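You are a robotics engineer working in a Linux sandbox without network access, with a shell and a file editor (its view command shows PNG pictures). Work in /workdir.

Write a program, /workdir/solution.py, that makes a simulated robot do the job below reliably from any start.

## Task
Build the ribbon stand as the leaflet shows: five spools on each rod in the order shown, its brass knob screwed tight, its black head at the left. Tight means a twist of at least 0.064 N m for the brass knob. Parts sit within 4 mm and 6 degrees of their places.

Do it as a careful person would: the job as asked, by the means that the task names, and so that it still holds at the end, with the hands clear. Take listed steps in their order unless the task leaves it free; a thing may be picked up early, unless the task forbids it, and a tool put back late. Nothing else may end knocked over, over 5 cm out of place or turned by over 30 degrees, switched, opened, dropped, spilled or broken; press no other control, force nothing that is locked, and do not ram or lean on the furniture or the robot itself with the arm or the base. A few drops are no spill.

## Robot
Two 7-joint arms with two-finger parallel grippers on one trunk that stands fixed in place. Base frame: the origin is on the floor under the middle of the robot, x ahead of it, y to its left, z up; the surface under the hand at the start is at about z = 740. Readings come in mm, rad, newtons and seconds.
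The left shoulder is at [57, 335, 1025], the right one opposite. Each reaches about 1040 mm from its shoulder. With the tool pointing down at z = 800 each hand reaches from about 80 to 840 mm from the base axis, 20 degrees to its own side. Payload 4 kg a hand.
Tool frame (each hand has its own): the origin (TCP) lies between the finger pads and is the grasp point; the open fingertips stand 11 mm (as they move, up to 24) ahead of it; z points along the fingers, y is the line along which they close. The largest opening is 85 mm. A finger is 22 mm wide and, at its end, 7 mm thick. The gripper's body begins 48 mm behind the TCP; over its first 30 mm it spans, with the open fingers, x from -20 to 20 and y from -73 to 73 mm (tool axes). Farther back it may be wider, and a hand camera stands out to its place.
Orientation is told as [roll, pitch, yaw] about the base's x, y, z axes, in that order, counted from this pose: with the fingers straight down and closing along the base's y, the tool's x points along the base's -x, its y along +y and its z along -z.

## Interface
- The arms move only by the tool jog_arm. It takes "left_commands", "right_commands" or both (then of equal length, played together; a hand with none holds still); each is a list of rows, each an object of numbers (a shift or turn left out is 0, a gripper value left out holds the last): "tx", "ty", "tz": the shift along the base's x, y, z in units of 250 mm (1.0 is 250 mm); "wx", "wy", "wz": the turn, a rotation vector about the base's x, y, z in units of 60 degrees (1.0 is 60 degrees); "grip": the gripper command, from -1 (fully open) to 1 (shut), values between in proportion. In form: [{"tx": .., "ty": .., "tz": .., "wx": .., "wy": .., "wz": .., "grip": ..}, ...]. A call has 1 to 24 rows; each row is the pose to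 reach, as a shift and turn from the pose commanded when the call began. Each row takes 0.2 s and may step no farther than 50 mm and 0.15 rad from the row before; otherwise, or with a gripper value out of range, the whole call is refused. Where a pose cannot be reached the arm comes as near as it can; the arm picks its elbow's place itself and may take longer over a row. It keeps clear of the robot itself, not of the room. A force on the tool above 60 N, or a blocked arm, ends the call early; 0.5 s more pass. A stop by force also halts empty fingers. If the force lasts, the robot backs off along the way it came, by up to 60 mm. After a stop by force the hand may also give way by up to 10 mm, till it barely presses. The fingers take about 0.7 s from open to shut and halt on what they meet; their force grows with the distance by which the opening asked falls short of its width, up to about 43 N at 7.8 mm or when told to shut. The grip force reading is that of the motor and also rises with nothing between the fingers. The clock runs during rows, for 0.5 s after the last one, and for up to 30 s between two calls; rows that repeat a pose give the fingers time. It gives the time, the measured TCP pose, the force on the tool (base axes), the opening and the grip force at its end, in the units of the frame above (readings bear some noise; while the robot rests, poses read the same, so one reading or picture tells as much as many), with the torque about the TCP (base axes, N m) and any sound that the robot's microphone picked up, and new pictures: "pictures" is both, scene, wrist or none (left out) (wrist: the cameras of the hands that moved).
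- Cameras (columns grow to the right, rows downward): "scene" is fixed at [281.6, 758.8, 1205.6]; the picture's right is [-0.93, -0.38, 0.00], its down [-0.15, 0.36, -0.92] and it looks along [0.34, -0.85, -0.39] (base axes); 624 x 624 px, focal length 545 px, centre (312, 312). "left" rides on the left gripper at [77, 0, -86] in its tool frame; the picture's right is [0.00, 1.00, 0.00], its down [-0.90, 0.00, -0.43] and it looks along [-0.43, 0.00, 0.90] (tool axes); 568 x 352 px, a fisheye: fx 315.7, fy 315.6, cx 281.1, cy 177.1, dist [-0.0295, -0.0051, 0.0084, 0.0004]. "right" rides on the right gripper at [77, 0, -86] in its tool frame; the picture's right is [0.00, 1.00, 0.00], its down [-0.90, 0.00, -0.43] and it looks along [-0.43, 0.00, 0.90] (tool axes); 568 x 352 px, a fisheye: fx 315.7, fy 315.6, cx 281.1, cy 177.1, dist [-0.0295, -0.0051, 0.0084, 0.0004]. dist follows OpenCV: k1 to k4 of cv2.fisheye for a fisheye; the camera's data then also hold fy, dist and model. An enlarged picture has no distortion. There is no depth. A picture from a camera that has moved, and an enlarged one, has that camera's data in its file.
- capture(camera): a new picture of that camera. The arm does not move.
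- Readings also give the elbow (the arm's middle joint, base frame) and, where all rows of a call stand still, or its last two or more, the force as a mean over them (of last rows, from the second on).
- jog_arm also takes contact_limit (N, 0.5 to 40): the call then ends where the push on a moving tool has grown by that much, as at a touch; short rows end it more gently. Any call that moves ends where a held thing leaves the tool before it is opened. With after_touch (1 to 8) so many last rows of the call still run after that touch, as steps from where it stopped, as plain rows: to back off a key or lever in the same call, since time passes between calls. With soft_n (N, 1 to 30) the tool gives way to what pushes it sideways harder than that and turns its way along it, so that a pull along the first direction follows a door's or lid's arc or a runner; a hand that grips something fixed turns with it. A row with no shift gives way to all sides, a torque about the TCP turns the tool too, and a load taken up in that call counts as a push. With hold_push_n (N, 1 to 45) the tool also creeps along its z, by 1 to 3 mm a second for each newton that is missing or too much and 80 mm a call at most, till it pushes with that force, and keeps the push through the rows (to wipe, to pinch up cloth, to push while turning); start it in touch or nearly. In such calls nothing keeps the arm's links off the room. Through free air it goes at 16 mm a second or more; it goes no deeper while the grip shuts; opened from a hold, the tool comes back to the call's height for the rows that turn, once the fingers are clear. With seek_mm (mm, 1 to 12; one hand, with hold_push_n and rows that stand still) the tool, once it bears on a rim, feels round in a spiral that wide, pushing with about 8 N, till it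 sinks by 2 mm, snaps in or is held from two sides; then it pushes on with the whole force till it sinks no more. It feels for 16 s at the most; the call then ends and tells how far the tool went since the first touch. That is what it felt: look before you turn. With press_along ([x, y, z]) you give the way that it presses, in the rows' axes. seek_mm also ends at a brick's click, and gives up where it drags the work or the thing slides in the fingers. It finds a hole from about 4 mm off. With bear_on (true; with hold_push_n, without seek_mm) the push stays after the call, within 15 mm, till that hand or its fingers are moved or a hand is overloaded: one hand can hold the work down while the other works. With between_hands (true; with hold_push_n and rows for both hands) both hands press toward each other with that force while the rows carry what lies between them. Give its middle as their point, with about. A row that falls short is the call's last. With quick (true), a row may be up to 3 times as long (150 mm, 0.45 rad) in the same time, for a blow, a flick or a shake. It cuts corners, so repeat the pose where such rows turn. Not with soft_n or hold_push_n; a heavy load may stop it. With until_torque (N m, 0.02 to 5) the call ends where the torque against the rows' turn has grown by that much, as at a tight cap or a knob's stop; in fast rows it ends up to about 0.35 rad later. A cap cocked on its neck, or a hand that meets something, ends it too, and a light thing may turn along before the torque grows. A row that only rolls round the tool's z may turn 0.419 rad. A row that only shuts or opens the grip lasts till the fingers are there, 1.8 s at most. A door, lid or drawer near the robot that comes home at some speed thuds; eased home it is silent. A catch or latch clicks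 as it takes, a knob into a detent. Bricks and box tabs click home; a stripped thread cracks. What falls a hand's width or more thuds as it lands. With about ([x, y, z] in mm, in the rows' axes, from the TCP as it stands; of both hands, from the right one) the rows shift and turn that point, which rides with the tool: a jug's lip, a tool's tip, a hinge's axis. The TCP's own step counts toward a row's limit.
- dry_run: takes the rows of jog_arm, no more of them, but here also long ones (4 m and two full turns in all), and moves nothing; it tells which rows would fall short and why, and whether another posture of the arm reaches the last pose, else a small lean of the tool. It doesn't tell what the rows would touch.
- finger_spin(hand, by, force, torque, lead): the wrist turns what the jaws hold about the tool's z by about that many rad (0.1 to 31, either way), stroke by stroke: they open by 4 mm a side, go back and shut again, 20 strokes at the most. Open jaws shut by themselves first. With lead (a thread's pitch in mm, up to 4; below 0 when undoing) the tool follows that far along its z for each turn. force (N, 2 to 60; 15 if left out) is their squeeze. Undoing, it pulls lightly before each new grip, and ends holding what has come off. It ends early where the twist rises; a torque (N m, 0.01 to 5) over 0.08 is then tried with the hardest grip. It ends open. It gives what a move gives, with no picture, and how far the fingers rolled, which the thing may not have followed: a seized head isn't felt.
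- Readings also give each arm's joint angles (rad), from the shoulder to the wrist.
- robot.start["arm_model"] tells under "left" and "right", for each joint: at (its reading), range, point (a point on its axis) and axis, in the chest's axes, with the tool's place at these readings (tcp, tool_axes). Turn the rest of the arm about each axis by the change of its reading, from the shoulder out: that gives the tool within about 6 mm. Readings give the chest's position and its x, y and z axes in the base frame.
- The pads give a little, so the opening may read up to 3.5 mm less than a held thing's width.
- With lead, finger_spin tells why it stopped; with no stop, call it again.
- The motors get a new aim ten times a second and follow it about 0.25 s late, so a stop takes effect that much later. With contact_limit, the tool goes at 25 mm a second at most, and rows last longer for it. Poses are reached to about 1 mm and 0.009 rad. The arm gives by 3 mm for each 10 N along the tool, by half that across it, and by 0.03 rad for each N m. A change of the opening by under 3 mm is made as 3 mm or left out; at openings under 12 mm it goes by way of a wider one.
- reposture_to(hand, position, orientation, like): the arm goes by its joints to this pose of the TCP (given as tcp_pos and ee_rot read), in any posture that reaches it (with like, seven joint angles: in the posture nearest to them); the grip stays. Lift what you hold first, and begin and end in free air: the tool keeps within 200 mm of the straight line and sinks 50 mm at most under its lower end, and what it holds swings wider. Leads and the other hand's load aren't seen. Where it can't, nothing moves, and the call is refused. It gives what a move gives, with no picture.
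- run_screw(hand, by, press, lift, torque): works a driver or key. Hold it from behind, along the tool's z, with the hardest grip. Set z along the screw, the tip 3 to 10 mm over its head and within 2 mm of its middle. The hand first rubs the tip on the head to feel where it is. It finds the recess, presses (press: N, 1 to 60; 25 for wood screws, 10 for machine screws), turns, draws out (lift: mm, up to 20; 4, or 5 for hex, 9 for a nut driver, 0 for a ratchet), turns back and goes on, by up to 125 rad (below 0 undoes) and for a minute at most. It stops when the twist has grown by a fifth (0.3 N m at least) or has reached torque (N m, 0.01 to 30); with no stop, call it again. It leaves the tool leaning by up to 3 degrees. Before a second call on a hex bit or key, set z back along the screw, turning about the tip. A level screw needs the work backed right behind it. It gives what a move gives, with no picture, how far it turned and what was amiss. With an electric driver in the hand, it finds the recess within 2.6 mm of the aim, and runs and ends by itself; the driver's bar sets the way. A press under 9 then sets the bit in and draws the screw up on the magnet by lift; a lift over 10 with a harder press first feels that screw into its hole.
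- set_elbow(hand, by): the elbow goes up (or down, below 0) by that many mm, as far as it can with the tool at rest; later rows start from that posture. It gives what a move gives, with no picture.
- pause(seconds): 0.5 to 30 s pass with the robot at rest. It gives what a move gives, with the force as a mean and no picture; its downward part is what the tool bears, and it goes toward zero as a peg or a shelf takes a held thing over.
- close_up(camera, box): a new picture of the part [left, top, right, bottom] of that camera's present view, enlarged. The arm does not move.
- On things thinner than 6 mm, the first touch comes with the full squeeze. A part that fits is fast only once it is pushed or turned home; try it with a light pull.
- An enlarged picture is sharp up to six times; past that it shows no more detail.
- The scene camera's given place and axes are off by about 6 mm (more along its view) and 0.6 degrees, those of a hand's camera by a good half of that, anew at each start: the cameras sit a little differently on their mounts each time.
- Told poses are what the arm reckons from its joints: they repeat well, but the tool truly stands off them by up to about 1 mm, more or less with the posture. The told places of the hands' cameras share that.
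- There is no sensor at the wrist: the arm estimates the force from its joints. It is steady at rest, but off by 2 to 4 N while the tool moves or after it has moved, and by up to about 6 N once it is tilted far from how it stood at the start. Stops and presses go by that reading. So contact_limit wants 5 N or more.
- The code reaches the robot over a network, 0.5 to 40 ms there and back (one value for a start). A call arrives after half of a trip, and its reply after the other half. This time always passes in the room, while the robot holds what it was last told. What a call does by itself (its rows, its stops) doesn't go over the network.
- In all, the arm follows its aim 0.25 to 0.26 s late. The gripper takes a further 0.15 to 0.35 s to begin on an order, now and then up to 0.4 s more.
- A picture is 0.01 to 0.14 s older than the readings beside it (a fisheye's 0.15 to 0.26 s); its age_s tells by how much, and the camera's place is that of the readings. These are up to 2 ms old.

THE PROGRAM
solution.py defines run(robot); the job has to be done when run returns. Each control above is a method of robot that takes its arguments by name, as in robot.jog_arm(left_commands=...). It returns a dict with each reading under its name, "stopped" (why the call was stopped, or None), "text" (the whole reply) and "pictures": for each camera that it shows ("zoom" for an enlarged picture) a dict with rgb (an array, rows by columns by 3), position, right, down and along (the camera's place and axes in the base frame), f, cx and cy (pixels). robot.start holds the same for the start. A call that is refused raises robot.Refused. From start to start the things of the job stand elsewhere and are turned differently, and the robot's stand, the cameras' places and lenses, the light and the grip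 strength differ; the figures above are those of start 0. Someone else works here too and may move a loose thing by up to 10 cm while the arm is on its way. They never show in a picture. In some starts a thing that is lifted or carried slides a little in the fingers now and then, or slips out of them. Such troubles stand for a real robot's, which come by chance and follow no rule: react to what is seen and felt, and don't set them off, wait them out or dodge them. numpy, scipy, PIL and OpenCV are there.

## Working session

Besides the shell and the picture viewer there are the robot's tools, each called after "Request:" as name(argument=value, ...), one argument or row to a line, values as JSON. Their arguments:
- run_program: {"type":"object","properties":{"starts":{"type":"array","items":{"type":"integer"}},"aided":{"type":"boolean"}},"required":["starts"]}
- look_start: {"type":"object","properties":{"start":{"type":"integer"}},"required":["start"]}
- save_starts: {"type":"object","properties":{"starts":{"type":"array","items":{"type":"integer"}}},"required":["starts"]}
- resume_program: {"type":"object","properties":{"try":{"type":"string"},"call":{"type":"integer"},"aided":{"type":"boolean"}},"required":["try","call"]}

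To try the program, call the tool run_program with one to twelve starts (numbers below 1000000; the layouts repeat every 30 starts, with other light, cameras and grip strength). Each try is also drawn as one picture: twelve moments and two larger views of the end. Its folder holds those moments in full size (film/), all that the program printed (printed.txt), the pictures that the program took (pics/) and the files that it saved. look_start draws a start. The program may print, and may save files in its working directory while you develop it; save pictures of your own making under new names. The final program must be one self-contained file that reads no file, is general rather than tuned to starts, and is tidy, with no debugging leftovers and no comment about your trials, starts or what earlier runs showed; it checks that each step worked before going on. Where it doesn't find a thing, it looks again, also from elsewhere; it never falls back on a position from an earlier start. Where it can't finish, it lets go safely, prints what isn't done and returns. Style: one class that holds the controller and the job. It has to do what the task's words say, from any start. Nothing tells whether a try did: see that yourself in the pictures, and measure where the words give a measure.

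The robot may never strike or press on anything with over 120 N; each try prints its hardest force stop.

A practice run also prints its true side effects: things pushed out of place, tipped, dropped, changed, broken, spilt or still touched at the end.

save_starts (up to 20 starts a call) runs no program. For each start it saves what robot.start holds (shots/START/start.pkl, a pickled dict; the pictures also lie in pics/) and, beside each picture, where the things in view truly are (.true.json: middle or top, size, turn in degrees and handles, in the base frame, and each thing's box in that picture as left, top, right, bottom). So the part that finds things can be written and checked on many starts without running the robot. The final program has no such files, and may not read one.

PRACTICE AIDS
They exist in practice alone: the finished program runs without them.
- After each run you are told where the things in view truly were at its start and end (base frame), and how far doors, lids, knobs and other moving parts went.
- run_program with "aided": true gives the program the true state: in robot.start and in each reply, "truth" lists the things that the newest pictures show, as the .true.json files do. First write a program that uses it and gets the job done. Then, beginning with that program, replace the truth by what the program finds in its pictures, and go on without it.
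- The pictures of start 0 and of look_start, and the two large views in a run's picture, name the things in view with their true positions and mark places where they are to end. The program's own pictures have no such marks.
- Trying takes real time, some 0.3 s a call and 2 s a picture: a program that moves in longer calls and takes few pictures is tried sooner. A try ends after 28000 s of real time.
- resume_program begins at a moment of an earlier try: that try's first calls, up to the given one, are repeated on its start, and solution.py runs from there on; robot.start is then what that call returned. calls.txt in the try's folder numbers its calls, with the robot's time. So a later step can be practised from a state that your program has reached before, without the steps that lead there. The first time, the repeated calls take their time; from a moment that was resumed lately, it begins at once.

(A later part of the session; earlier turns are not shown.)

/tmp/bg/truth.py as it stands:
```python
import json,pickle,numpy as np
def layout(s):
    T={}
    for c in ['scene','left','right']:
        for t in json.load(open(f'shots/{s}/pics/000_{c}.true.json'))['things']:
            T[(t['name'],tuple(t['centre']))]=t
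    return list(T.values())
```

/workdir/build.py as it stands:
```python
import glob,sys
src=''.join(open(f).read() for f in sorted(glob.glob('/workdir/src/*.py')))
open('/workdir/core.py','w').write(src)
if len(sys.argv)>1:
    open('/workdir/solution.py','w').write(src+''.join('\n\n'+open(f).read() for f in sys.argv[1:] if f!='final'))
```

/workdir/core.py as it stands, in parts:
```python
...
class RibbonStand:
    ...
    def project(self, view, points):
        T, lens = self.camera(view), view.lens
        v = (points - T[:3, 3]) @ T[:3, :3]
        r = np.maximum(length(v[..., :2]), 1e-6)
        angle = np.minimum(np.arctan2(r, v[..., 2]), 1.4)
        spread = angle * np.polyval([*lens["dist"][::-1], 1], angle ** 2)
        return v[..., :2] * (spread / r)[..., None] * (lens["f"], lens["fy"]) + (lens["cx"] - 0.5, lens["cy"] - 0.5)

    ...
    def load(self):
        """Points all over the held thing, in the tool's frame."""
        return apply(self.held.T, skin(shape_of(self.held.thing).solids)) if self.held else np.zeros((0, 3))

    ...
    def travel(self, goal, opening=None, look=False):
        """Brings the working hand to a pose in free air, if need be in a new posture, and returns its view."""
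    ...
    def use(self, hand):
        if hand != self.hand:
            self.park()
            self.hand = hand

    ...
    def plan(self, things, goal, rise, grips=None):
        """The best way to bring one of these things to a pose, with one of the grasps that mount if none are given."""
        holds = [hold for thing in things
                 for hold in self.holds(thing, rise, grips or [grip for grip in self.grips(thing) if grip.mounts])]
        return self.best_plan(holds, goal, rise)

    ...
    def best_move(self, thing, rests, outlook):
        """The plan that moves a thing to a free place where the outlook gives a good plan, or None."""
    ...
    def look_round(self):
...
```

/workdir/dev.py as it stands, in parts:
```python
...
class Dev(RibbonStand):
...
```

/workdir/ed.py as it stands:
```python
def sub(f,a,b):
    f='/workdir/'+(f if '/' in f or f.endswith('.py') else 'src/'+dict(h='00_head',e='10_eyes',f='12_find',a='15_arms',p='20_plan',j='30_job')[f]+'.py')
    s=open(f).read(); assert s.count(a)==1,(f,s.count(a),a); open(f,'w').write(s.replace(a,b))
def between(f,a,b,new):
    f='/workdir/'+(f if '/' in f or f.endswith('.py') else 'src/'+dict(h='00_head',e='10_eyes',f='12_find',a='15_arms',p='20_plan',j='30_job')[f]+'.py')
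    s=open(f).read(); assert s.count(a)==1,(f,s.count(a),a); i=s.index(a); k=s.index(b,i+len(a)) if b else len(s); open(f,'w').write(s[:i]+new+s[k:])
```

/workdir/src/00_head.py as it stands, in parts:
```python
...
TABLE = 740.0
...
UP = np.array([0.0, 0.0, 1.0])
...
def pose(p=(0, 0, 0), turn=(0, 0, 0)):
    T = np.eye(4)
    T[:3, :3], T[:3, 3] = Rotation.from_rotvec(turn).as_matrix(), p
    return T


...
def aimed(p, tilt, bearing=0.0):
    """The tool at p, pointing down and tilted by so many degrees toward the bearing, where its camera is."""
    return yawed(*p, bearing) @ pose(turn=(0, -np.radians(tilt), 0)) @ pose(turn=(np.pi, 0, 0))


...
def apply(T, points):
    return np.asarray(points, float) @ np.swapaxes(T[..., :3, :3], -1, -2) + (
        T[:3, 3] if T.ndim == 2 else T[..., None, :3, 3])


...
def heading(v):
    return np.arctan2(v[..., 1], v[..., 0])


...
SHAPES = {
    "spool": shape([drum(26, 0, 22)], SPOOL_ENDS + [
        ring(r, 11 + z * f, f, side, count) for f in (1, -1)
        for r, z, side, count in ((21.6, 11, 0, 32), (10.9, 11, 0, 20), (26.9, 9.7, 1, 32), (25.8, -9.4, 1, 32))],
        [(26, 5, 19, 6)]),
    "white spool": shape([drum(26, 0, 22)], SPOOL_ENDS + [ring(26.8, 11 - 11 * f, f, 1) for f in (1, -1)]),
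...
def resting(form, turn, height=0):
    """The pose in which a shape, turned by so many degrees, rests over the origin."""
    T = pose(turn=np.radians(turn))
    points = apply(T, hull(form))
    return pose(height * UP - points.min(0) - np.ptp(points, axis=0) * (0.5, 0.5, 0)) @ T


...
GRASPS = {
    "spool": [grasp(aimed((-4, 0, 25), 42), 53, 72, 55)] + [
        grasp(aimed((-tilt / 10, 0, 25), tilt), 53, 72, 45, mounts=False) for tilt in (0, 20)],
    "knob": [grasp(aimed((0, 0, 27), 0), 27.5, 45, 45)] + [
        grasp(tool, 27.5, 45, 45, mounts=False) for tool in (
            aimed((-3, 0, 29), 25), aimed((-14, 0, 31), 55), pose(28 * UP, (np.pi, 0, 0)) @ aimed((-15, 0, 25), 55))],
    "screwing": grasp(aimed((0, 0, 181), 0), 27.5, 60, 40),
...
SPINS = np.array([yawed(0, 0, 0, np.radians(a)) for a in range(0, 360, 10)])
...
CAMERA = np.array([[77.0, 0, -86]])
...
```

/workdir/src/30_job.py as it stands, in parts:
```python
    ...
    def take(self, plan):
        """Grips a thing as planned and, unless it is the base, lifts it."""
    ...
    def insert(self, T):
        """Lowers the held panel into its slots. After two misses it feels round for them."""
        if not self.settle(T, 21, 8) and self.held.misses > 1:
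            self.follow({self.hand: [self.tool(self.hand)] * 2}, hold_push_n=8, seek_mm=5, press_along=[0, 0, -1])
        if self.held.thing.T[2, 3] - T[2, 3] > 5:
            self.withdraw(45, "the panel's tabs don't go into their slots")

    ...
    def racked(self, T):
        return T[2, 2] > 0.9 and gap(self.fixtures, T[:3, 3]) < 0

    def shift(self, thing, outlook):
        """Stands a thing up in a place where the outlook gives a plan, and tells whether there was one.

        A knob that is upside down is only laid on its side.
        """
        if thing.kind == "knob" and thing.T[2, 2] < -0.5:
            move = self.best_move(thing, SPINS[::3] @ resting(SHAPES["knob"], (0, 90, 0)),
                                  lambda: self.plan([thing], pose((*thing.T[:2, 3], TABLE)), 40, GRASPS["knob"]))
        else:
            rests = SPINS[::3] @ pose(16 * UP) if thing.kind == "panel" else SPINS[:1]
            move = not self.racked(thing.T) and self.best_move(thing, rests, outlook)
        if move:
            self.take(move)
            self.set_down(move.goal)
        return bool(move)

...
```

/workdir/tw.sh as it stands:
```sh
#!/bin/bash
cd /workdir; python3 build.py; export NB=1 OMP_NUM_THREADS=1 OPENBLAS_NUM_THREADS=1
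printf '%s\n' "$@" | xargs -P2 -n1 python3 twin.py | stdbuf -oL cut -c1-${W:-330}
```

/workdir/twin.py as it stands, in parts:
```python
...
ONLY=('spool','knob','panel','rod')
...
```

```bash
cd /workdir; ls; ls runs 2>/dev/null | tail
```

```text
build.py
core.py
dev.py
e1.py
e10.py
e11.py
e12.py
e13.py
e14.py
e2.py
e3.py
e4.py
e5.py
e6.py
e7.py
e8.py
e9.py
ed.py
kin0.py
leaflets.pkl
lg.py
lib0.py
mont.py
off.py
pics
plotl.py
qs.py
rect.py
runs
s1.py
shots
shp.py
solution.py
src
src_v1
src_v2
src_v3
src_v4
src_v5
st.py
start0
t.py
t1.py
t10.py
t11.py
t12.py
t13.py
t14.py
t15.py
t16.py
t17.py
t18.py
t19.py
t2.py
t20.py
t21.py
t22.py
t23.py
t24.py
t25.py
t26.py
t27.py
t27.sh
t28.py
t29.py
t3.py
t4.py
t5.py
t6.py
t7.py
t8.py
t9.py
truth.py
tv.sh
tw.sh
twin.py
v
027_start7
027_start9
028_start0
028_start11
028_start14
028_start19
028_start3
028_start5
028_start6
028_start8
```

```bash
cd /workdir && cat > /tmp/e.py <<'EOF'
import sys; sys.path.insert(0,'/workdir')
from ed import *
sub('h','''            aimed((-3, 0, 29), 25), aimed((-14, 0, 31), 55), pose(28 * UP, (np.pi, 0, 0)) @ aimed((-15, 0, 25), 55))],''',
'''            aimed((-3, 0, 29), 25), aimed((-14, 0, 31), 55), aimed((-14, 0, 23), 85),
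            pose(28 * UP, (np.pi, 0, 0)) @ aimed((-15, 0, 25), 55))],''')
between('j','''        A knob that is upside down is only laid on its side.''','''        if move:
            self.take(move)''','''        A fallen knob that can't be stood up at once is first laid on its side, in a way that allows it.
        """
        rests = SPINS[::3] @ pose(16 * UP) if thing.kind == "panel" else SPINS[:1]
        move = not self.racked(thing.T) and self.best_move(thing, rests, outlook)
        if not move and thing.kind == "knob" and thing.T[2, 2] < 0.9:
            move = self.best_move(thing, SPINS[::3] @ resting(SHAPES["knob"], (0, 90, 0)),
                                  lambda: self.plan([thing], pose((*thing.T[:2, 3], TABLE)), 40, GRASPS["knob"]))
''')
EOF
python3 /tmp/e.py; cat ed.py; sed -n '/def shift/,/def make_way/p' src/30_job.py
```

```text
def sub(f,a,b):
    f='/workdir/'+(f if '/' in f or f.endswith('.py') else 'src/'+dict(h='00_head',e='10_eyes',f='12_find',a='15_arms',p='20_plan',j='30_job')[f]+'.py')
    s=open(f).read(); assert s.count(a)==1,(f,s.count(a),a); open(f,'w').write(s.replace(a,b))
def between(f,a,b,new):
    f='/workdir/'+(f if '/' in f or f.endswith('.py') else 'src/'+dict(h='00_head',e='10_eyes',f='12_find',a='15_arms',p='20_plan',j='30_job')[f]+'.py')
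    s=open(f).read(); assert s.count(a)==1,(f,s.count(a),a); i=s.index(a); k=s.index(b,i+len(a)) if b else len(s); open(f,'w').write(s[:i]+new+s[k:])
    def shift(self, thing, outlook):
        """Stands a thing up in a place where the outlook gives a plan, and tells whether there was one.

        A fallen knob that can't be stood up at once is first laid on its side, in a way that allows it.
        """
        rests = SPINS[::3] @ pose(16 * UP) if thing.kind == "panel" else SPINS[:1]
        move = not self.racked(thing.T) and self.best_move(thing, rests, outlook)
        if not move and thing.kind == "knob" and thing.T[2, 2] < 0.9:
            move = self.best_move(thing, SPINS[::3] @ resting(SHAPES["knob"], (0, 90, 0)),
                                  lambda: self.plan([thing], pose((*thing.T[:2, 3], TABLE)), 40, GRASPS["knob"]))
        if move:
            self.take(move)
            self.set_down(move.goal)
        return bool(move)

    def make_way(self, things, outlook):
```

```bash
cd /workdir && W=420 D=0.33 ONLY=knob timeout 550 ./tw.sh 1/1 9/1 2/1 3/1 4/1 5/1
```

```text
 9/1 rlrrllrl DROP(kno0 450,248) l DROP(kno0 434,258)  kno:l0.7  kno:l0.8 lrrlrrr kno:l1.2  kno:l0.8  kno:l1.0 l | short 0 elb 23 rep 0 flips 0 q6 19@62 link 71@77 arms 163@89 body 7@85 easel 30@43 clock 901 t46
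 1/1  bas:l0.0 llrrrrrl DROP(kno0 637,313) l DROP(kno0 463,281)  kno:l1.3  kno:l0.7 lrrlrr kno:l1.4  kno:l0.9 l | short 0 elb 25 rep 0 flips 0 q6 4@284 link 77@76 arms 180@51 body 14@125 easel 55@309 clock 900 t54
 3/1 llrrrrrl DROP(kno1 599,275) l DROP(kno0 459,331)  kno:l0.6  kno:l0.7 lrrlrr kno:l0.9  kno:l0.6 l | short 0 elb 23 rep 0 flips 0 q6 37@57 link 82@280 arms 143@54 body 10@87 easel 94@34 clock 867 t50
 2/1 lrrrrlrl DROP(kno0 664,207) l DROP(kno1 610,279)  kno:l0.8  kno:l0.5 rrrrrr kno:l0.8 r | short 0 elb 22 rep 0 flips 0 q6 27@263 link 38@242 arms 238@425 body 8@90 easel 56@99 clock 848 t72
 4/1 l bas:r0.3 lrrllll DROP(kno0 549,392) l DROP(kno0 491,291)  kno:r1.4  kno:l0.8 llllrr kno:l0.6 l | short 0 elb 16 rep 4 flips 4 q6 -132@163 link 51@240 arms 129@159 body 11@84 easel 20@280 clock 855 t33
 5/1 lrrrrrrl DROP(kno1 448,115) l DROP(kno1 398,191)  kno:r1.0  kno:l1.0 rlllrr kno:l1.6  kno:l0.8  kno:l1.2 l | short 0 elb 21 rep 0 flips 0 q6 29@344 link 34@245 arms 96@168 body 12@22 easel 100@1 clock 883 t86
```

```bash
cd /workdir && python3 build.py dev.py && mkdir -p bg && cp core.py twin.py kin0.py truth.py leaflets.pkl bg/ && ln -sfn /workdir/shots bg/shots && cat > bg/go.sh <<'EOF'
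#!/bin/bash
cd /workdir/bg; export NB=1 OMP_NUM_THREADS=1 OPENBLAS_NUM_THREADS=1
for n in 0 1 2 3 4 5 6 7 8 9; do D=0.33 ONLY=panel timeout 400 nice python3 twin.py $n/2; done > panel.txt 2>&1
for n in 10 11 12 13 14 15 16 17; do D=0.33 ONLY=rod timeout 400 nice python3 twin.py $n/2; done > rod.txt 2>&1
for n in 0 2 4 6 8 10 18 19; do D=0.5 ONLY=spool timeout 400 nice python3 twin.py $n/3; done > spool.txt 2>&1
for n in $(seq 0 19); do timeout 400 nice python3 twin.py $n; done > plain.txt 2>&1
EOF
chmod +x bg/go.sh; (setsid nohup bg/go.sh >/dev/null 2>&1 &) ; sleep 5; cat bg/panel.txt
```

```text
cat: bg/panel.txt: No such file or directory
```

Request:
run_program(
  starts=[31,34,38,41,42,45,47,48],
  aided=true,
)

```text
start 31: the program ran to its end; ended at 997 s after 402 calls; force stops 0; side effects: none; picture: runs/029_start31/film.png
truly, at the start (base frame, mm): stand base middle [597.0, -13.0, 749.0], turned 89.0 degrees; side panel middle [759.0, 90.0, 815.0], turned -85.0 degrees; side panel middle [764.0, 30.0, 815.0], turned -85.0 degrees; spool rod middle [464.0, 165.0, 816.0], turned -88.0 degrees; red ribbon spool middle [782.0, -305.0, 751.0], turned 141.0 degrees; orange ribbon spool middle [738.0, -169.0, 751.0], turned 129.0 degrees; yellow ribbon spool middle [554.0, -243.0, 751.0], turned -179.0 degrees; green ribbon spool middle [751.0, -55.0, 751.0], turned 160.0 degrees; teal ribbon spool middle [536.0, -389.0, 751.0], turned 78.0 degrees; spool rod middle [646.0, 217.0, 816.0], turned -30.0 degrees; black ribbon spool middle [667.0, -304.0, 751.0], turned -62.0 degrees; blue ribbon spool middle [464.0, -68.0, 751.0], turned 163.0 degrees; purple ribbon spool middle [764.0, 260.0, 751.0], turned 5.0 degrees; pink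 ribbon spool middle [597.0, -476.0, 751.0], turned -167.0 degrees; white ribbon spool middle [734.0, -441.0, 751.0], turned -31.0 degrees; brass knob middle [565.0, 183.0, 754.0], turned 122.0 degrees
truly, at the end (base frame, mm): stand base middle [536.0, 30.0, 749.0], turned 149.0 degrees; side panel middle [478.0, 64.0, 810.0], turned 149.0 degrees; side panel middle [593.0, -5.0, 810.0], turned 149.0 degrees; spool rod middle [565.0, 59.0, 808.0], turned 59.0 degrees; red ribbon spool middle [597.0, 40.0, 807.0], turned 59.0 degrees; orange ribbon spool middle [578.0, 52.0, 807.0], turned -121.0 degrees; yellow ribbon spool middle [555.0, 65.0, 807.0], turned -121.0 degrees; green ribbon spool middle [536.0, 77.0, 807.0], turned 59.0 degrees; teal ribbon spool middle [517.0, 88.0, 807.0], turned 59.0 degrees; spool rod middle [523.0, -9.0, 862.0], turned 59.0 degrees; black ribbon spool middle [555.0, -28.0, 861.0], turned -121.0 degrees; blue ribbon spool middle [536.0, -17.0, 861.0], turned -121.0 degrees; purple ribbon spool middle [513.0, -3.0, 861.0], turned -121.0 degrees; pink ribbon spool middle [494.0, 9.0, 861.0], turned -121.0 degrees; white ribbon spool middle [475.0, 20.0, 861.0], turned -121.0 degrees; brass knob middle [454.0, 33.0, 862.0], turned -121.0 degrees
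79 the yellow isn't where it was
calls 402 clock 996.9

start 34: the program ran to its end; ended at 912 s after 364 calls; force stops 0; side effects: none; picture: runs/029_start34/film.png
truly, at the start (base frame, mm): stand base middle [595.0, 8.0, 749.0], turned 148.0 degrees; side panel middle [712.0, 268.0, 815.0], turned -94.0 degrees; side panel middle [708.0, 208.0, 815.0], turned -94.0 degrees; spool rod middle [513.0, 206.0, 816.0], turned 71.0 degrees; red ribbon spool middle [673.0, -309.0, 751.0], turned -40.0 degrees; orange ribbon spool middle [717.0, -202.0, 751.0], turned -68.0 degrees; yellow ribbon spool middle [403.0, -236.0, 751.0], turned -162.0 degrees; green ribbon spool middle [572.0, -183.0, 751.0], turned 176.0 degrees; teal ribbon spool middle [473.0, -363.0, 751.0], turned 30.0 degrees; spool rod middle [588.0, 217.0, 816.0], turned -67.0 degrees; black ribbon spool middle [533.0, -260.0, 751.0], turned -99.0 degrees; blue ribbon spool middle [418.0, -131.0, 751.0], turned -59.0 degrees; purple ribbon spool middle [869.0, 243.0, 751.0], turned 163.0 degrees; pink ribbon spool middle [554.0, -365.0, 751.0], turned 3.0 degrees; white ribbon spool middle [673.0, -420.0, 751.0], turned 5.0 degrees; brass knob middle [451.0, 375.0, 754.0], turned -8.0 degrees
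truly, at the end (base frame, mm): stand base middle [595.0, 8.0, 749.0], turned 148.0 degrees; side panel middle [538.0, 42.0, 810.0], turned 149.0 degrees; side panel middle [652.0, -27.0, 810.0], turned 149.0 degrees; spool rod middle [583.0, -32.0, 862.0], turned 59.0 degrees; red ribbon spool middle [656.0, 18.0, 807.0], turned 59.0 degrees; orange ribbon spool middle [638.0, 29.0, 806.0], turned -123.0 degrees; yellow ribbon spool middle [615.0, 42.0, 806.0], turned 59.0 degrees; green ribbon spool middle [596.0, 54.0, 806.0], turned -121.0 degrees; teal ribbon spool middle [577.0, 66.0, 806.0], turned 59.0 degrees; spool rod middle [625.0, 37.0, 808.0], turned 59.0 degrees; black ribbon spool middle [614.0, -50.0, 861.0], turned 59.0 degrees; blue ribbon spool middle [596.0, -39.0, 861.0], turned -121.0 degrees; purple ribbon spool middle [572.0, -26.0, 861.0], turned 59.0 degrees; pink ribbon spool middle [554.0, -14.0, 860.0], turned 59.0 degrees; white ribbon spool middle [535.0, -3.0, 860.0], turned 59.0 degrees; brass knob middle [513.0, 10.0, 862.0], turned -121.0 degrees
calls 364 clock 912.0

start 38: the program ran to its end; ended at 997 s after 408 calls; force stops 0; side effects: none; picture: runs/029_start38/film.png
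truly, at the start (base frame, mm): stand base middle [537.0, -83.0, 749.0], turned 76.0 degrees; side panel middle [739.0, 115.0, 815.0], turned -83.0 degrees; side panel middle [746.0, 55.0, 815.0], turned -83.0 degrees; spool rod middle [501.0, 79.0, 816.0], turned 121.0 degrees; red ribbon spool middle [722.0, -405.0, 751.0], turned -67.0 degrees; orange ribbon spool middle [679.0, -279.0, 751.0], turned 63.0 degrees; yellow ribbon spool middle [414.0, -398.0, 751.0], turned -141.0 degrees; green ribbon spool middle [593.0, -254.0, 751.0], turned -20.0 degrees; teal ribbon spool middle [472.0, -493.0, 751.0], turned -73.0 degrees; spool rod middle [569.0, 137.0, 816.0], turned 89.0 degrees; black ribbon spool middle [536.0, -390.0, 751.0], turned -163.0 degrees; blue ribbon spool middle [469.0, -273.0, 751.0], turned 146.0 degrees; purple ribbon spool middle [707.0, 211.0, 751.0], turned -85.0 degrees; pink ribbon spool middle [582.0, -494.0, 751.0], turned -160.0 degrees; white ribbon spool middle [808.0, -384.0, 751.0], turned 14.0 degrees; brass knob middle [563.0, 265.0, 754.0], turned -169.0 degrees
truly, at the end (base frame, mm): stand base middle [537.0, -83.0, 749.0], turned 76.0 degrees; side panel middle [554.0, -18.0, 810.0], turned 76.0 degrees; side panel middle [521.0, -148.0, 810.0], turned 76.0 degrees; spool rod middle [496.0, -83.0, 862.0], turned 166.0 degrees; red ribbon spool middle [565.0, -139.0, 807.0], turned -14.0 degrees; orange ribbon spool middle [570.0, -117.0, 807.0], turned 166.0 degrees; yellow ribbon spool middle [576.0, -96.0, 807.0], turned 166.0 degrees; green ribbon spool middle [582.0, -71.0, 807.0], turned -15.0 degrees; teal ribbon spool middle [588.0, -48.0, 807.0], turned 166.0 degrees; spool rod middle [574.0, -103.0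, 808.0], turned 166.0 degrees; black ribbon spool middle [487.0, -119.0, 861.0], turned -14.0 degrees; blue ribbon spool middle [492.0, -97.0, 861.0], turned -14.0 degrees; purple ribbon spool middle [499.0, -71.0, 861.0], turned -13.0 degrees; pink ribbon spool middle [504.0, -50.0, 861.0], turned 167.0 degrees; white ribbon spool middle [510.0, -29.0, 861.0], turned 166.0 degrees; brass knob middle [594.0, -24.0, 808.0], turned -14.0 degrees
114 the teal spool doesn't go down the rod
120 the teal spool doesn't go down the rod
calls 408 clock 997.3

start 41: the program ran to its end; ended at 906 s after 362 calls; force stops 0; side effects: none; picture: runs/029_start41/film.png
truly, at the start (base frame, mm): stand base middle [603.0, 2.0, 749.0], turned -4.0 degrees; side panel middle [707.0, 233.0, 815.0], turned -79.0 degrees; side panel middle [718.0, 174.0, 815.0], turned -79.0 degrees; spool rod middle [579.0, 159.0, 816.0], turned -44.0 degrees; red ribbon spool middle [744.0, -278.0, 751.0], turned 2.0 degrees; orange ribbon spool middle [794.0, -43.0, 751.0], turned -150.0 degrees; yellow ribbon spool middle [540.0, -235.0, 751.0], turned 9.0 degrees; green ribbon spool middle [724.0, -136.0, 751.0], turned -36.0 degrees; teal ribbon spool middle [455.0, -342.0, 751.0], turned -110.0 degrees; spool rod middle [534.0, 242.0, 816.0], turned 6.0 degrees; black ribbon spool middle [659.0, -253.0, 751.0], turned -86.0 degrees; blue ribbon spool middle [604.0, -154.0, 751.0], turned -13.0 degrees; purple ribbon spool middle [701.0, 354.0, 751.0], turned 27.0 degrees; pink ribbon spool middle [663.0, -402.0, 751.0], turned -94.0 degrees; white ribbon spool middle [826.0, -385.0, 751.0], turned 27.0 degrees; brass knob middle [608.0, 355.0, 754.0], turned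 -166.0 degrees
truly, at the end (base frame, mm): stand base middle [603.0, 2.0, 749.0], turned -4.0 degrees; side panel middle [536.0, 7.0, 810.0], turned -4.0 degrees; side panel middle [670.0, -2.0, 810.0], turned -4.0 degrees; spool rod middle [595.0, 43.0, 862.0], turned -94.0 degrees; red ribbon spool middle [554.0, -35.0, 807.0], turned 86.0 degrees; orange ribbon spool middle [576.0, -36.0, 807.0], turned 86.0 degrees; yellow ribbon spool middle [603.0, -38.0, 807.0], turned 86.0 degrees; green ribbon spool middle [625.0, -40.0, 807.0], turned -94.0 degrees; teal ribbon spool middle [647.0, -41.0, 807.0], turned -94.0 degrees; spool rod middle [591.0, -37.0, 808.0], turned -94.0 degrees; black ribbon spool middle [558.0, 46.0, 861.0], turned -94.0 degrees; blue ribbon spool middle [580.0, 45.0, 861.0], turned 86.0 degrees; purple ribbon spool middle [606.0, 42.0, 861.0], turned -94.0 degrees; pink ribbon spool middle [629.0, 41.0, 861.0], turned -95.0 degrees; white ribbon spool middle [651.0, 39.0, 861.0], turned -94.0 degrees; brass knob middle [672.0, -43.0, 808.0], turned -94.0 degrees
208 the blue isn't where it was
calls 362 clock 905.6

start 42: the program ran to its end; ended at 1024 s after 434 calls; force stops 0; side effects: none; picture: runs/029_start42/film.png
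truly, at the start (base frame, mm): stand base middle [570.0, 7.0, 749.0], turned -157.0 degrees; side panel middle [633.0, 243.0, 815.0], turned -81.0 degrees; side panel middle [642.0, 183.0, 815.0], turned -81.0 degrees; spool rod middle [428.0, 185.0, 816.0], turned 99.0 degrees; red ribbon spool middle [620.0, -270.0, 751.0], turned -90.0 degrees; orange ribbon spool middle [697.0, -196.0, 751.0], turned 103.0 degrees; yellow ribbon spool middle [405.0, -270.0, 751.0], turned 63.0 degrees; green ribbon spool middle [594.0, -173.0, 751.0], turned 50.0 degrees; teal ribbon spool middle [415.0, -408.0, 751.0], turned 121.0 degrees; spool rod middle [412.0, 248.0, 816.0], turned -163.0 degrees; black ribbon spool middle [495.0, -283.0, 751.0], turned 136.0 degrees; blue ribbon spool middle [400.0, -112.0, 751.0], turned -87.0 degrees; purple ribbon spool middle [661.0, 363.0, 751.0], turned -175.0 degrees; pink ribbon spool middle [549.0, -456.0, 751.0], turned -179.0 degrees; white ribbon spool middle [745.0, -308.0, 751.0], turned 84.0 degrees; brass knob middle [480.0, 304.0, 754.0], turned 7.0 degrees
truly, at the end (base frame, mm): stand base middle [569.0, 3.0, 749.0], turned -155.0 degrees; side panel middle [509.0, -26.0, 810.0], turned -155.0 degrees; side panel middle [630.0, 32.0, 810.0], turned -154.0 degrees; spool rod middle [562.0, 43.0, 808.0], turned 116.0 degrees; red ribbon spool middle [591.0, 57.0, 807.0], turned -64.0 degrees; orange ribbon spool middle [571.0, 48.0, 807.0], turned -65.0 degrees; yellow ribbon spool middle [551.0, 38.0, 807.0], turned -65.0 degrees; green ribbon spool middle [531.0, 28.0, 807.0], turned 115.0 degrees; teal ribbon spool middle [511.0, 19.0, 807.0], turned -65.0 degrees; spool rod middle [596.0, -28.0, 862.0],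 turned 116.0 degrees; black ribbon spool middle [629.0, -12.0, 861.0], turned -64.0 degrees; blue ribbon spool middle [608.0, -22.0, 861.0], turned 97.0 degrees; purple ribbon spool middle [585.0, -33.0, 861.0], turned -64.0 degrees; pink ribbon spool middle [565.0, -43.0, 861.0], turned -64.0 degrees; white ribbon spool middle [546.0, -53.0, 861.0], turned -64.0 degrees; brass knob middle [523.0, -63.0, 862.0], turned 116.0 degrees
36 the panel's tabs don't go into their slots
118 the green spool doesn't go down the rod
253 the black spool doesn't go down the rod
318 the fingers missed the white
calls 434 clock 1023.8

start 45: the program ran to its end; ended at 952 s after 389 calls; force stops 0; side effects: none; picture: runs/029_start45/film.png
truly, at the start (base frame, mm): stand base middle [532.0, -95.0, 749.0], turned 1.0 degrees; side panel middle [740.0, 48.0, 815.0], turned -103.0 degrees; side panel middle [727.0, -11.0, 815.0], turned -103.0 degrees; spool rod middle [445.0, 68.0, 816.0], turned -146.0 degrees; red ribbon spool middle [740.0, -319.0, 751.0], turned -178.0 degrees; orange ribbon spool middle [759.0, -152.0, 751.0], turned -105.0 degrees; yellow ribbon spool middle [483.0, -377.0, 751.0], turned -97.0 degrees; green ribbon spool middle [624.0, -249.0, 751.0], turned -59.0 degrees; teal ribbon spool middle [511.0, -479.0, 751.0], turned -92.0 degrees; spool rod middle [431.0, 151.0, 816.0], turned 17.0 degrees; black ribbon spool middle [626.0, -357.0, 751.0], turned 21.0 degrees; blue ribbon spool middle [498.0, -236.0, 751.0], turned 79.0 degrees; purple ribbon spool middle [761.0, 183.0, 751.0], turned 129.0 degrees; pink ribbon spool middle [593.0, -483.0, 751.0], turned -74.0 degrees; white ribbon spool middle [782.0, -411.0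, 751.0], turned -76.0 degrees; brass knob middle [665.0, 140.0, 754.0], turned -76.0 degrees
truly, at the end (base frame, mm): stand base middle [532.0, -95.0, 749.0], turned 1.0 degrees; side panel middle [600.0, -94.0, 810.0], turned 1.0 degrees; side panel middle [466.0, -96.0, 810.0], turned 1.0 degrees; spool rod middle [522.0, -54.0, 862.0], turned 89.0 degrees; red ribbon spool middle [487.0, -136.0, 807.0], turned -88.0 degrees; orange ribbon spool middle [509.0, -135.0, 807.0], turned -89.0 degrees; yellow ribbon spool middle [531.0, -135.0, 807.0], turned -89.0 degrees; green ribbon spool middle [557.0, -135.0, 806.0], turned -89.0 degrees; teal ribbon spool middle [580.0, -135.0, 806.0], turned -89.0 degrees; spool rod middle [524.0, -135.0, 808.0], turned 91.0 degrees; black ribbon spool middle [485.0, -55.0, 861.0], turned -89.0 degrees; blue ribbon spool middle [507.0, -54.0, 861.0], turned 91.0 degrees; purple ribbon spool middle [534.0, -54.0, 861.0], turned 90.0 degrees; pink ribbon spool middle [556.0, -54.0, 860.0], turned 90.0 degrees; white ribbon spool middle [578.0, -54.0, 860.0], turned 90.0 degrees; brass knob middle [603.0, -54.0, 862.0], turned -90.0 degrees
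31 the panel's tabs don't go into their slots
calls 389 clock 951.8

start 47: the program ran to its end; ended at 926 s after 382 calls; force stops 0; side effects: none; picture: runs/029_start47/film.png
truly, at the start (base frame, mm): stand base middle [505.0, -78.0, 749.0], turned 16.0 degrees; side panel middle [690.0, 134.0, 815.0], turned -115.0 degrees; side panel middle [665.0, 80.0, 815.0], turned -115.0 degrees; spool rod middle [522.0, 71.0, 816.0], turned 142.0 degrees; red ribbon spool middle [693.0, -361.0, 751.0], turned -107.0 degrees; orange ribbon spool middle [709.0, -257.0, 751.0], turned -78.0 degrees; yellow ribbon spool middle [494.0, -236.0, 751.0], turned -118.0 degrees; green ribbon spool middle [578.0, -223.0, 751.0], turned -88.0 degrees; teal ribbon spool middle [448.0, -445.0, 751.0], turned 154.0 degrees; spool rod middle [534.0, 181.0, 816.0], turned -172.0 degrees; black ribbon spool middle [599.0, -322.0, 751.0], turned -89.0 degrees; blue ribbon spool middle [404.0, -264.0, 751.0], turned -68.0 degrees; purple ribbon spool middle [812.0, 275.0, 751.0], turned 66.0 degrees; pink ribbon spool middle [635.0, -497.0, 751.0], turned 149.0 degrees; white ribbon spool middle [495.0, -352.0, 751.0], turned -77.0 degrees; brass knob middle [469.0, 277.0, 754.0], turned -107.0 degrees
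truly, at the end (base frame, mm): stand base middle [505.0, -78.0, 749.0], turned 16.0 degrees; side panel middle [441.0, -97.0, 810.0], turned 16.0 degrees; side panel middle [570.0, -60.0, 810.0], turned 16.0 degrees; spool rod middle [486.0, -42.0, 862.0], turned 106.0 degrees; red ribbon spool middle [472.0, -130.0, 807.0], turned 106.0 degrees; orange ribbon spool middle [494.0, -124.0, 807.0], turned -74.0 degrees; yellow ribbon spool middle [519.0, -117.0, 807.0], turned 106.0 degrees; green ribbon spool middle [540.0, -111.0, 806.0], turned 106.0 degrees; teal ribbon spool middle [562.0, -105.0, 807.0], turned -74.0 degrees; spool rod middle [508.0, -120.0, 808.0], turned 106.0 degrees; black ribbon spool middle [450.0, -52.0, 861.0], turned 106.0 degrees; blue ribbon spool middle [471.0, -46.0, 861.0], turned 106.0 degrees; purple ribbon spool middle [496.0, -39.0, 860.0], turned -75.0 degrees; pink ribbon spool middle [518.0, -33.0, 860.0], turned 105.0 degrees; white ribbon spool middle [540.0, -27.0, 860.0], turned -74.0 degrees; brass knob middle [564.0, -20.0, 862.0], turned -74.0 degrees
34 the panel's tabs don't go into their slots
48 the panel's tabs don't go into their slots
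calls 382 clock 926.2

start 48: the program ran to its end; ended at 903 s after 367 calls; force stops 0; side effects: none; picture: runs/029_start48/film.png
truly, at the start (base frame, mm): stand base middle [524.0, -115.0, 749.0], turned 22.0 degrees; side panel middle [737.0, 53.0, 815.0], turned -86.0 degrees; side panel middle [741.0, -7.0, 815.0], turned -86.0 degrees; spool rod middle [537.0, 132.0, 816.0], turned -72.0 degrees; red ribbon spool middle [686.0, -390.0, 751.0], turned 81.0 degrees; orange ribbon spool middle [721.0, -194.0, 751.0], turned -3.0 degrees; yellow ribbon spool middle [456.0, -386.0, 751.0], turned -82.0 degrees; green ribbon spool middle [583.0, -270.0, 751.0], turned -105.0 degrees; teal ribbon spool middle [540.0, -550.0, 751.0], turned 15.0 degrees; spool rod middle [505.0, 206.0, 816.0], turned 167.0 degrees; black ribbon spool middle [673.0, -308.0, 751.0], turned -108.0 degrees; blue ribbon spool middle [449.0, -283.0, 751.0], turned 0.0 degrees; purple ribbon spool middle [671.0, 275.0, 751.0], turned -170.0 degrees; pink ribbon spool middle [543.0, -422.0, 751.0], turned 141.0 degrees; white ribbon spool middle [800.0, -424.0, 751.0], turned 134.0 degrees; brass knob middle [600.0, 206.0, 754.0], turned 65.0 degrees
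truly, at the end (base frame, mm): stand base middle [524.0, -115.0, 749.0], turned 22.0 degrees; side panel middle [587.0, -90.0, 810.0], turned 22.0 degrees; side panel middle [462.0, -140.0, 810.0], turned 22.0 degrees; spool rod middle [530.0, -156.0, 808.0], turned -68.0 degrees; red ribbon spool middle [496.0, -170.0, 807.0], turned 112.0 degrees; orange ribbon spool middle [516.0, -162.0, 807.0], turned -69.0 degrees; yellow ribbon spool middle [541.0, -151.0, 806.0], turned 112.0 degrees; green ribbon spool middle [562.0, -143.0, 806.0], turned -68.0 degrees; teal ribbon spool middle [582.0, -135.0, 806.0], turned -68.0 degrees; spool rod middle [500.0, -82.0, 862.0], turned 112.0 degrees; black ribbon spool middle [465.0, -96.0, 861.0], turned 112.0 degrees; blue ribbon spool middle [486.0, -88.0, 861.0], turned 112.0 degrees; purple ribbon spool middle [511.0, -78.0, 861.0], turned -68.0 degrees; pink ribbon spool middle [531.0, -70.0, 861.0], turned 112.0 degrees; white ribbon spool middle [552.0, -61.0, 861.0], turned 112.0 degrees; brass knob middle [605.0, -126.0, 808.0], turned -69.0 degrees
calls 367 clock 903.4
```

View /workdir/runs/029_start42/film.png

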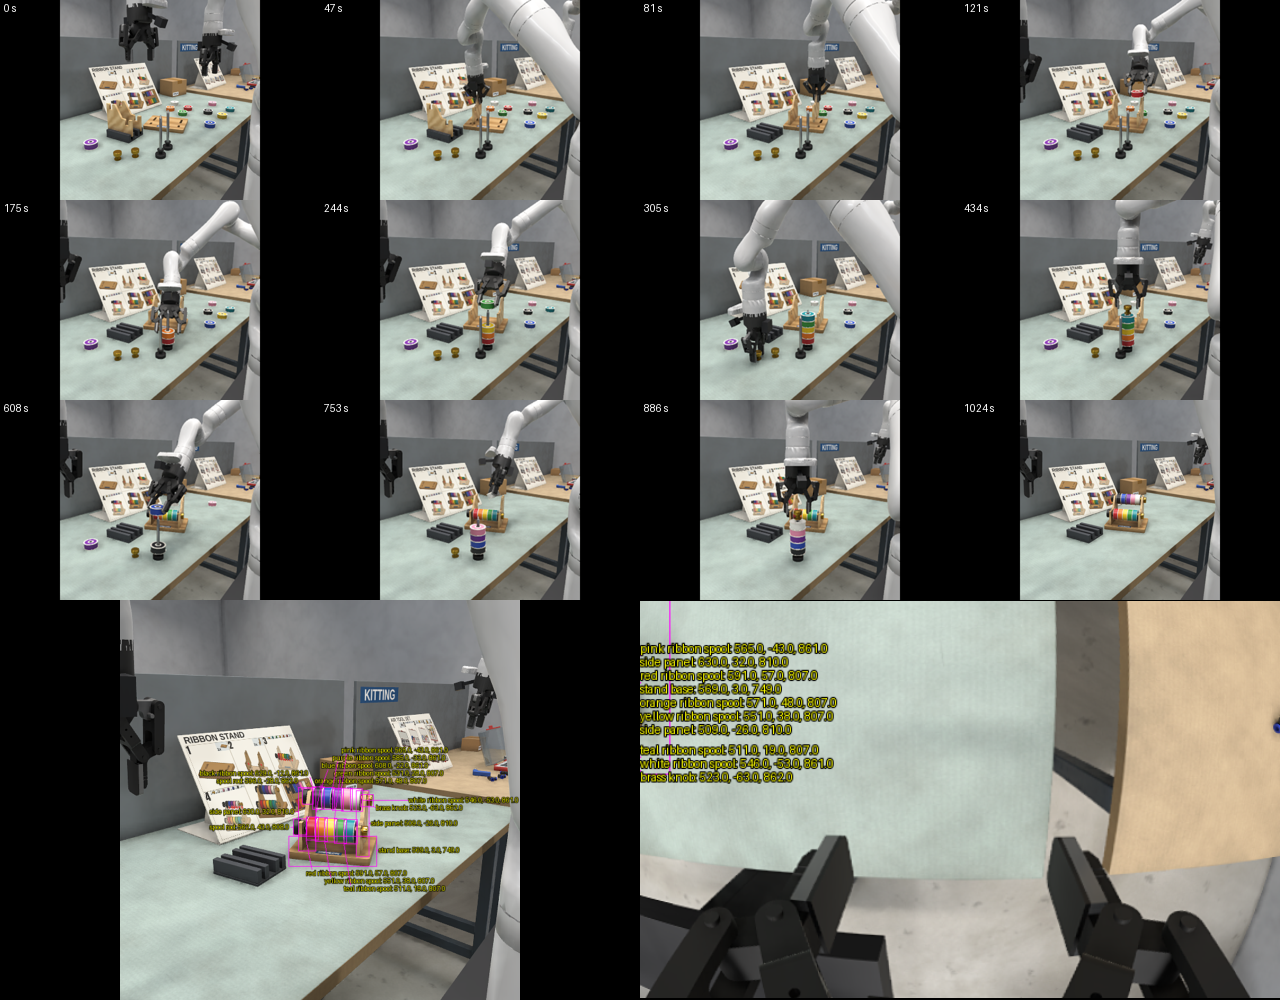

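```bash
cd /workdir; cat bg/*.txt | cut -c1-400; ls runs/029_start42 | grep -v pkl; ls shots/0 shots/0/pics; python3 -c "
import json,glob
f=sorted(glob.glob('shots/0/pics/*true.json'))[0]
d=json.load(open(f)); print(type(d), (d.keys() if isinstance(d,dict) else len(d))); print(json.dumps(d)[:900])"
```

```text
calls.txt
film
film.png
log.txt
pics
printed.txt
solution.py
shots/0:
pics
start.pkl

shots/0/pics:
000_left.json
000_left.png
000_left.true.json
000_right.json
000_right.png
000_right.true.json
000_scene.json
000_scene.png
000_scene.true.json
<class 'dict'> dict_keys(['time_s', 'things'])
{"time_s": 0.0, "things": [{"name": "stand base", "centre": [716.0, -28.0, 749.0], "size": [190.0, 150.0, 18.0], "yaw": -80.0, "tilt": 0, "foot_top_z": [740.0, 758.0], "box": [65, 193, 190, 291]}, {"name": "side panel", "centre": [685.0, 185.0, 815.0], "size": [9.0, 128.0, 139.0], "yaw": -97.0, "tilt": 0, "foot_top_z": [746.0, 885.0], "box": [228, 202, 257, 335]}, {"name": "side panel", "centre": [677.0, 125.0, 815.0], "size": [9.0, 128.0, 139.0], "yaw": -97.0, "tilt": 0, "foot_top_z": [746.0, 885.0], "box": [178, 196, 215, 330]}, {"name": "spool rod", "centre": [535.0, 53.0, 816.0], "size": [38.0, 38.0, 152.0], "yaw": -79.0, "tilt": 0, "foot_top_z": [740.0, 892.0], "box": [92, 123, 162, 190]}, {"name": "red ribbon spool", "centre": [717.0, -296.0, 751.0], "size": [54.0, 54.0, 22.0], "yaw": 94.0, "tilt": 0, "foot_top_z": [740.0, 762.0], "box": [9, 217, 35, 249]}, {"name": "orange ribbon cat: 'bg/*.txt': No such file or directory
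```

```bash
cd /workdir && ls bg; cat bg/go.sh; ls runs | head -40; ls runs/001*/pics runs/002*/pics | head -40; ls v | head -60
```

```text
core.py
go.sh
kin0.py
leaflets.pkl
shots
truth.py
twin.py
#!/bin/bash
cd /workdir/bg; export NB=1 OMP_NUM_THREADS=1 OPENBLAS_NUM_THREADS=1
for n in 0 1 2 3 4 5 6 7 8 9; do D=0.33 ONLY=panel timeout 400 nice python3 twin.py $n/2; done > panel.txt 2>&1
for n in 10 11 12 13 14 15 16 17; do D=0.33 ONLY=rod timeout 400 nice python3 twin.py $n/2; done > rod.txt 2>&1
for n in 0 2 4 6 8 10 18 19; do D=0.5 ONLY=spool timeout 400 nice python3 twin.py $n/3; done > spool.txt 2>&1
for n in $(seq 0 19); do timeout 400 nice python3 twin.py $n; done > plain.txt 2>&1
002_start1
003_start3
004_start3
005_start3
006_start3
007_start7
008_start7
009_start7
010_start7
011_start7
012_start7
013_start7
014_start7
015_start7
016_start7
017_start0
017_start1
017_start10
017_start13
017_start14
017_start2
017_start3
017_start4
017_start5
017_start6
017_start8
017_start9
018_start0
018_start10
018_start12
018_start7
019_start14
019_start7
020_start1
020_start10
020_start12
020_start7
021_start13
021_start17
021_start18
runs/002_start1/pics:
000_left.json
000_left.png
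000_right.json
000_right.png
000_scene.json
000_scene.png
a.png
b.png
c.png
cal.pkl
d0.png
d1.png
m.pngls: cannot access 'runs/001*/pics': No such file or directory
```

```bash
cd /workdir && ls -la bg/go.sh; (setsid nohup bash bg/go.sh >/tmp/bg.err 2>&1 &) ; sleep 3; cat /tmp/bg.err; ls bg; find runs/00[2-5]* -name '*.png' | grep -v film/ | head -40; ls pics | head
```

```text
-rwxr-xr-x 1 agent agent 499 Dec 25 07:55 bg/go.sh
bash: line 235: setsid: command not found
core.py
go.sh
kin0.py
leaflets.pkl
shots
truth.py
twin.py
runs/002_start1/pics/000_scene.png
runs/002_start1/pics/000_left.png
runs/002_start1/pics/000_right.png
runs/003_start3/leaf_a.png
runs/003_start3/leaf.png
runs/003_start3/base.png
runs/003_start3/leaf_b.png
runs/003_start3/rods.png
runs/003_start3/rack.png
runs/003_start3/pics/004_zoom.png
runs/003_start3/pics/000_scene.png
runs/003_start3/pics/005_zoom.png
runs/003_start3/pics/000_left.png
runs/003_start3/pics/000_right.png
runs/003_start3/pics/001_zoom.png
runs/003_start3/pics/006_zoom.png
runs/003_start3/pics/003_zoom.png
runs/003_start3/pics/002_zoom.png
runs/003_start3/film.png
runs/004_start3/pics/000_scene.png
runs/004_start3/pics/000_left.png
runs/004_start3/pics/000_right.png
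runs/004_start3/film.png
runs/005_start3/hand.png
runs/005_start3/s0.png
runs/005_start3/hand2.png
runs/005_start3/l0.png
runs/005_start3/base0.png
runs/005_start3/pics/014_left.png
runs/005_start3/pics/008_zoom.png
runs/005_start3/pics/000_scene.png
runs/005_start3/pics/000_left.png
runs/005_start3/pics/016_scene.png
runs/005_start3/pics/009_zoom.png
runs/005_start3/pics/000_right.png
runs/005_start3/pics/001_zoom.png
runs/005_start3/pics/007_right.png
runs/005_start3/pics/003_zoom.png
runs/005_start3/pics/015_zoom.png
runs/005_start3/r0.png
```

```bash
cd /workdir && (nohup bash bg/go.sh >/tmp/bg.err 2>&1 &) ; sleep 3; cat /tmp/bg.err; ls bg; python3 -c "
from PIL import Image
for f in ('leaf','leaf_a','leaf_b'): print(Image.open('runs/003_start3/%s.png'%f).size)"
```

```text
core.py
go.sh
kin0.py
leaflets.pkl
panel.txt
shots
truth.py
twin.py
(624, 624)
(624, 624)
(624, 624)
```

View /workdir/runs/003_start3/leaf_b.png

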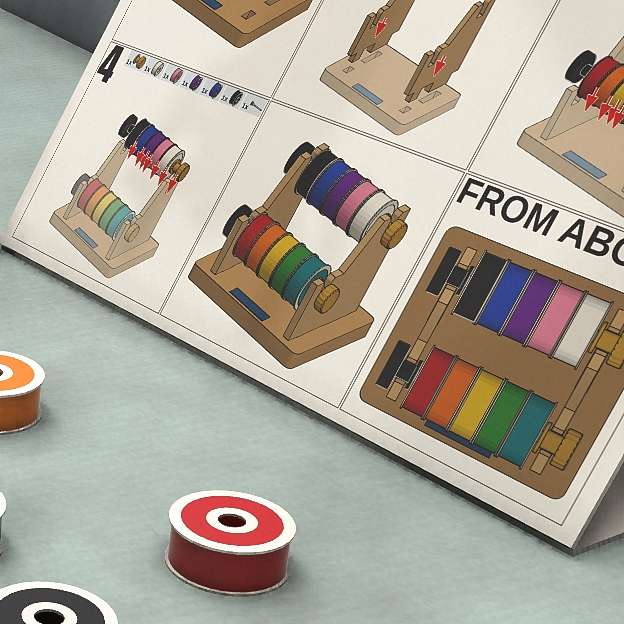

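View /workdir/runs/003_start3/leaf_a.png

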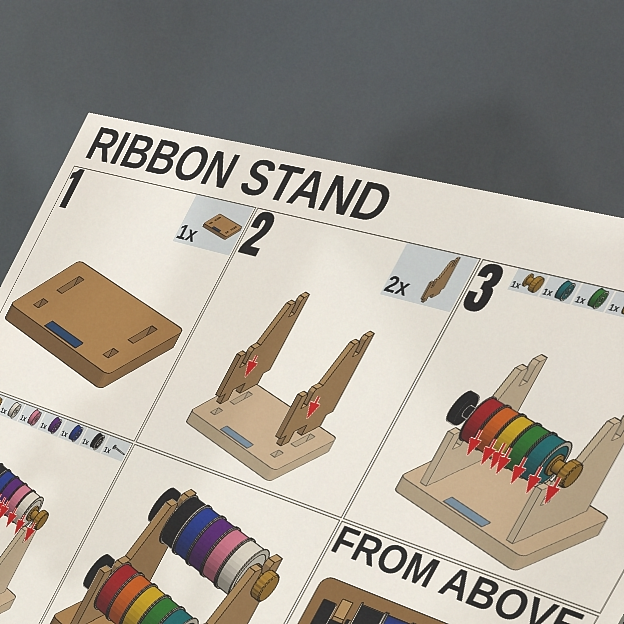

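```bash
cd /workdir && cat > e15.py <<'EOF'
def run(robot):
    s=Dev(robot); s.look_round()
    L=s.fixtures[0][0]@pose(40*UP)      # face of the leaflet
    print(np.round(L,2))
    best=None
    for sy in (-1,1):
        p=apply(L,(-55,sy*140,0))
        hand='right' if p[1]<0 else 'left'; s.use(hand)
        n=L[:3,2]; bearing=heading(-n)
        for d in (260,):
            # camera looks 25 deg below the tool axis
            tool=aimed((0,0,0),80,bearing); along=tool[:3,:3]@np.array([-.43,0,.9]); cam=p-d*along
            tool[:3,3]=cam-tool[:3,:3]@CAMERA[0]
            try: v=s.travel(tool,0,look=True)
            except s.Setback as e: print(e); continue
            cv2.imwrite('w%d.png'%sy,s.reading['pictures'][hand]['rgb'][...,::-1])
            px=s.project(v,p)
            for k,h in enumerate((100,60)):
                r=robot.close_up(camera=hand,box=[int(px[0]-h),max(0,int(px[1]-h)),int(px[0]+h),min(351,int(px[1]+h))])
                cv2.imwrite('z%d_%d.png'%(sy,k),r['pictures']['zoom']['rgb'][...,::-1])
EOF
python3 build.py dev.py e15.py
```

```text
(no output)
```

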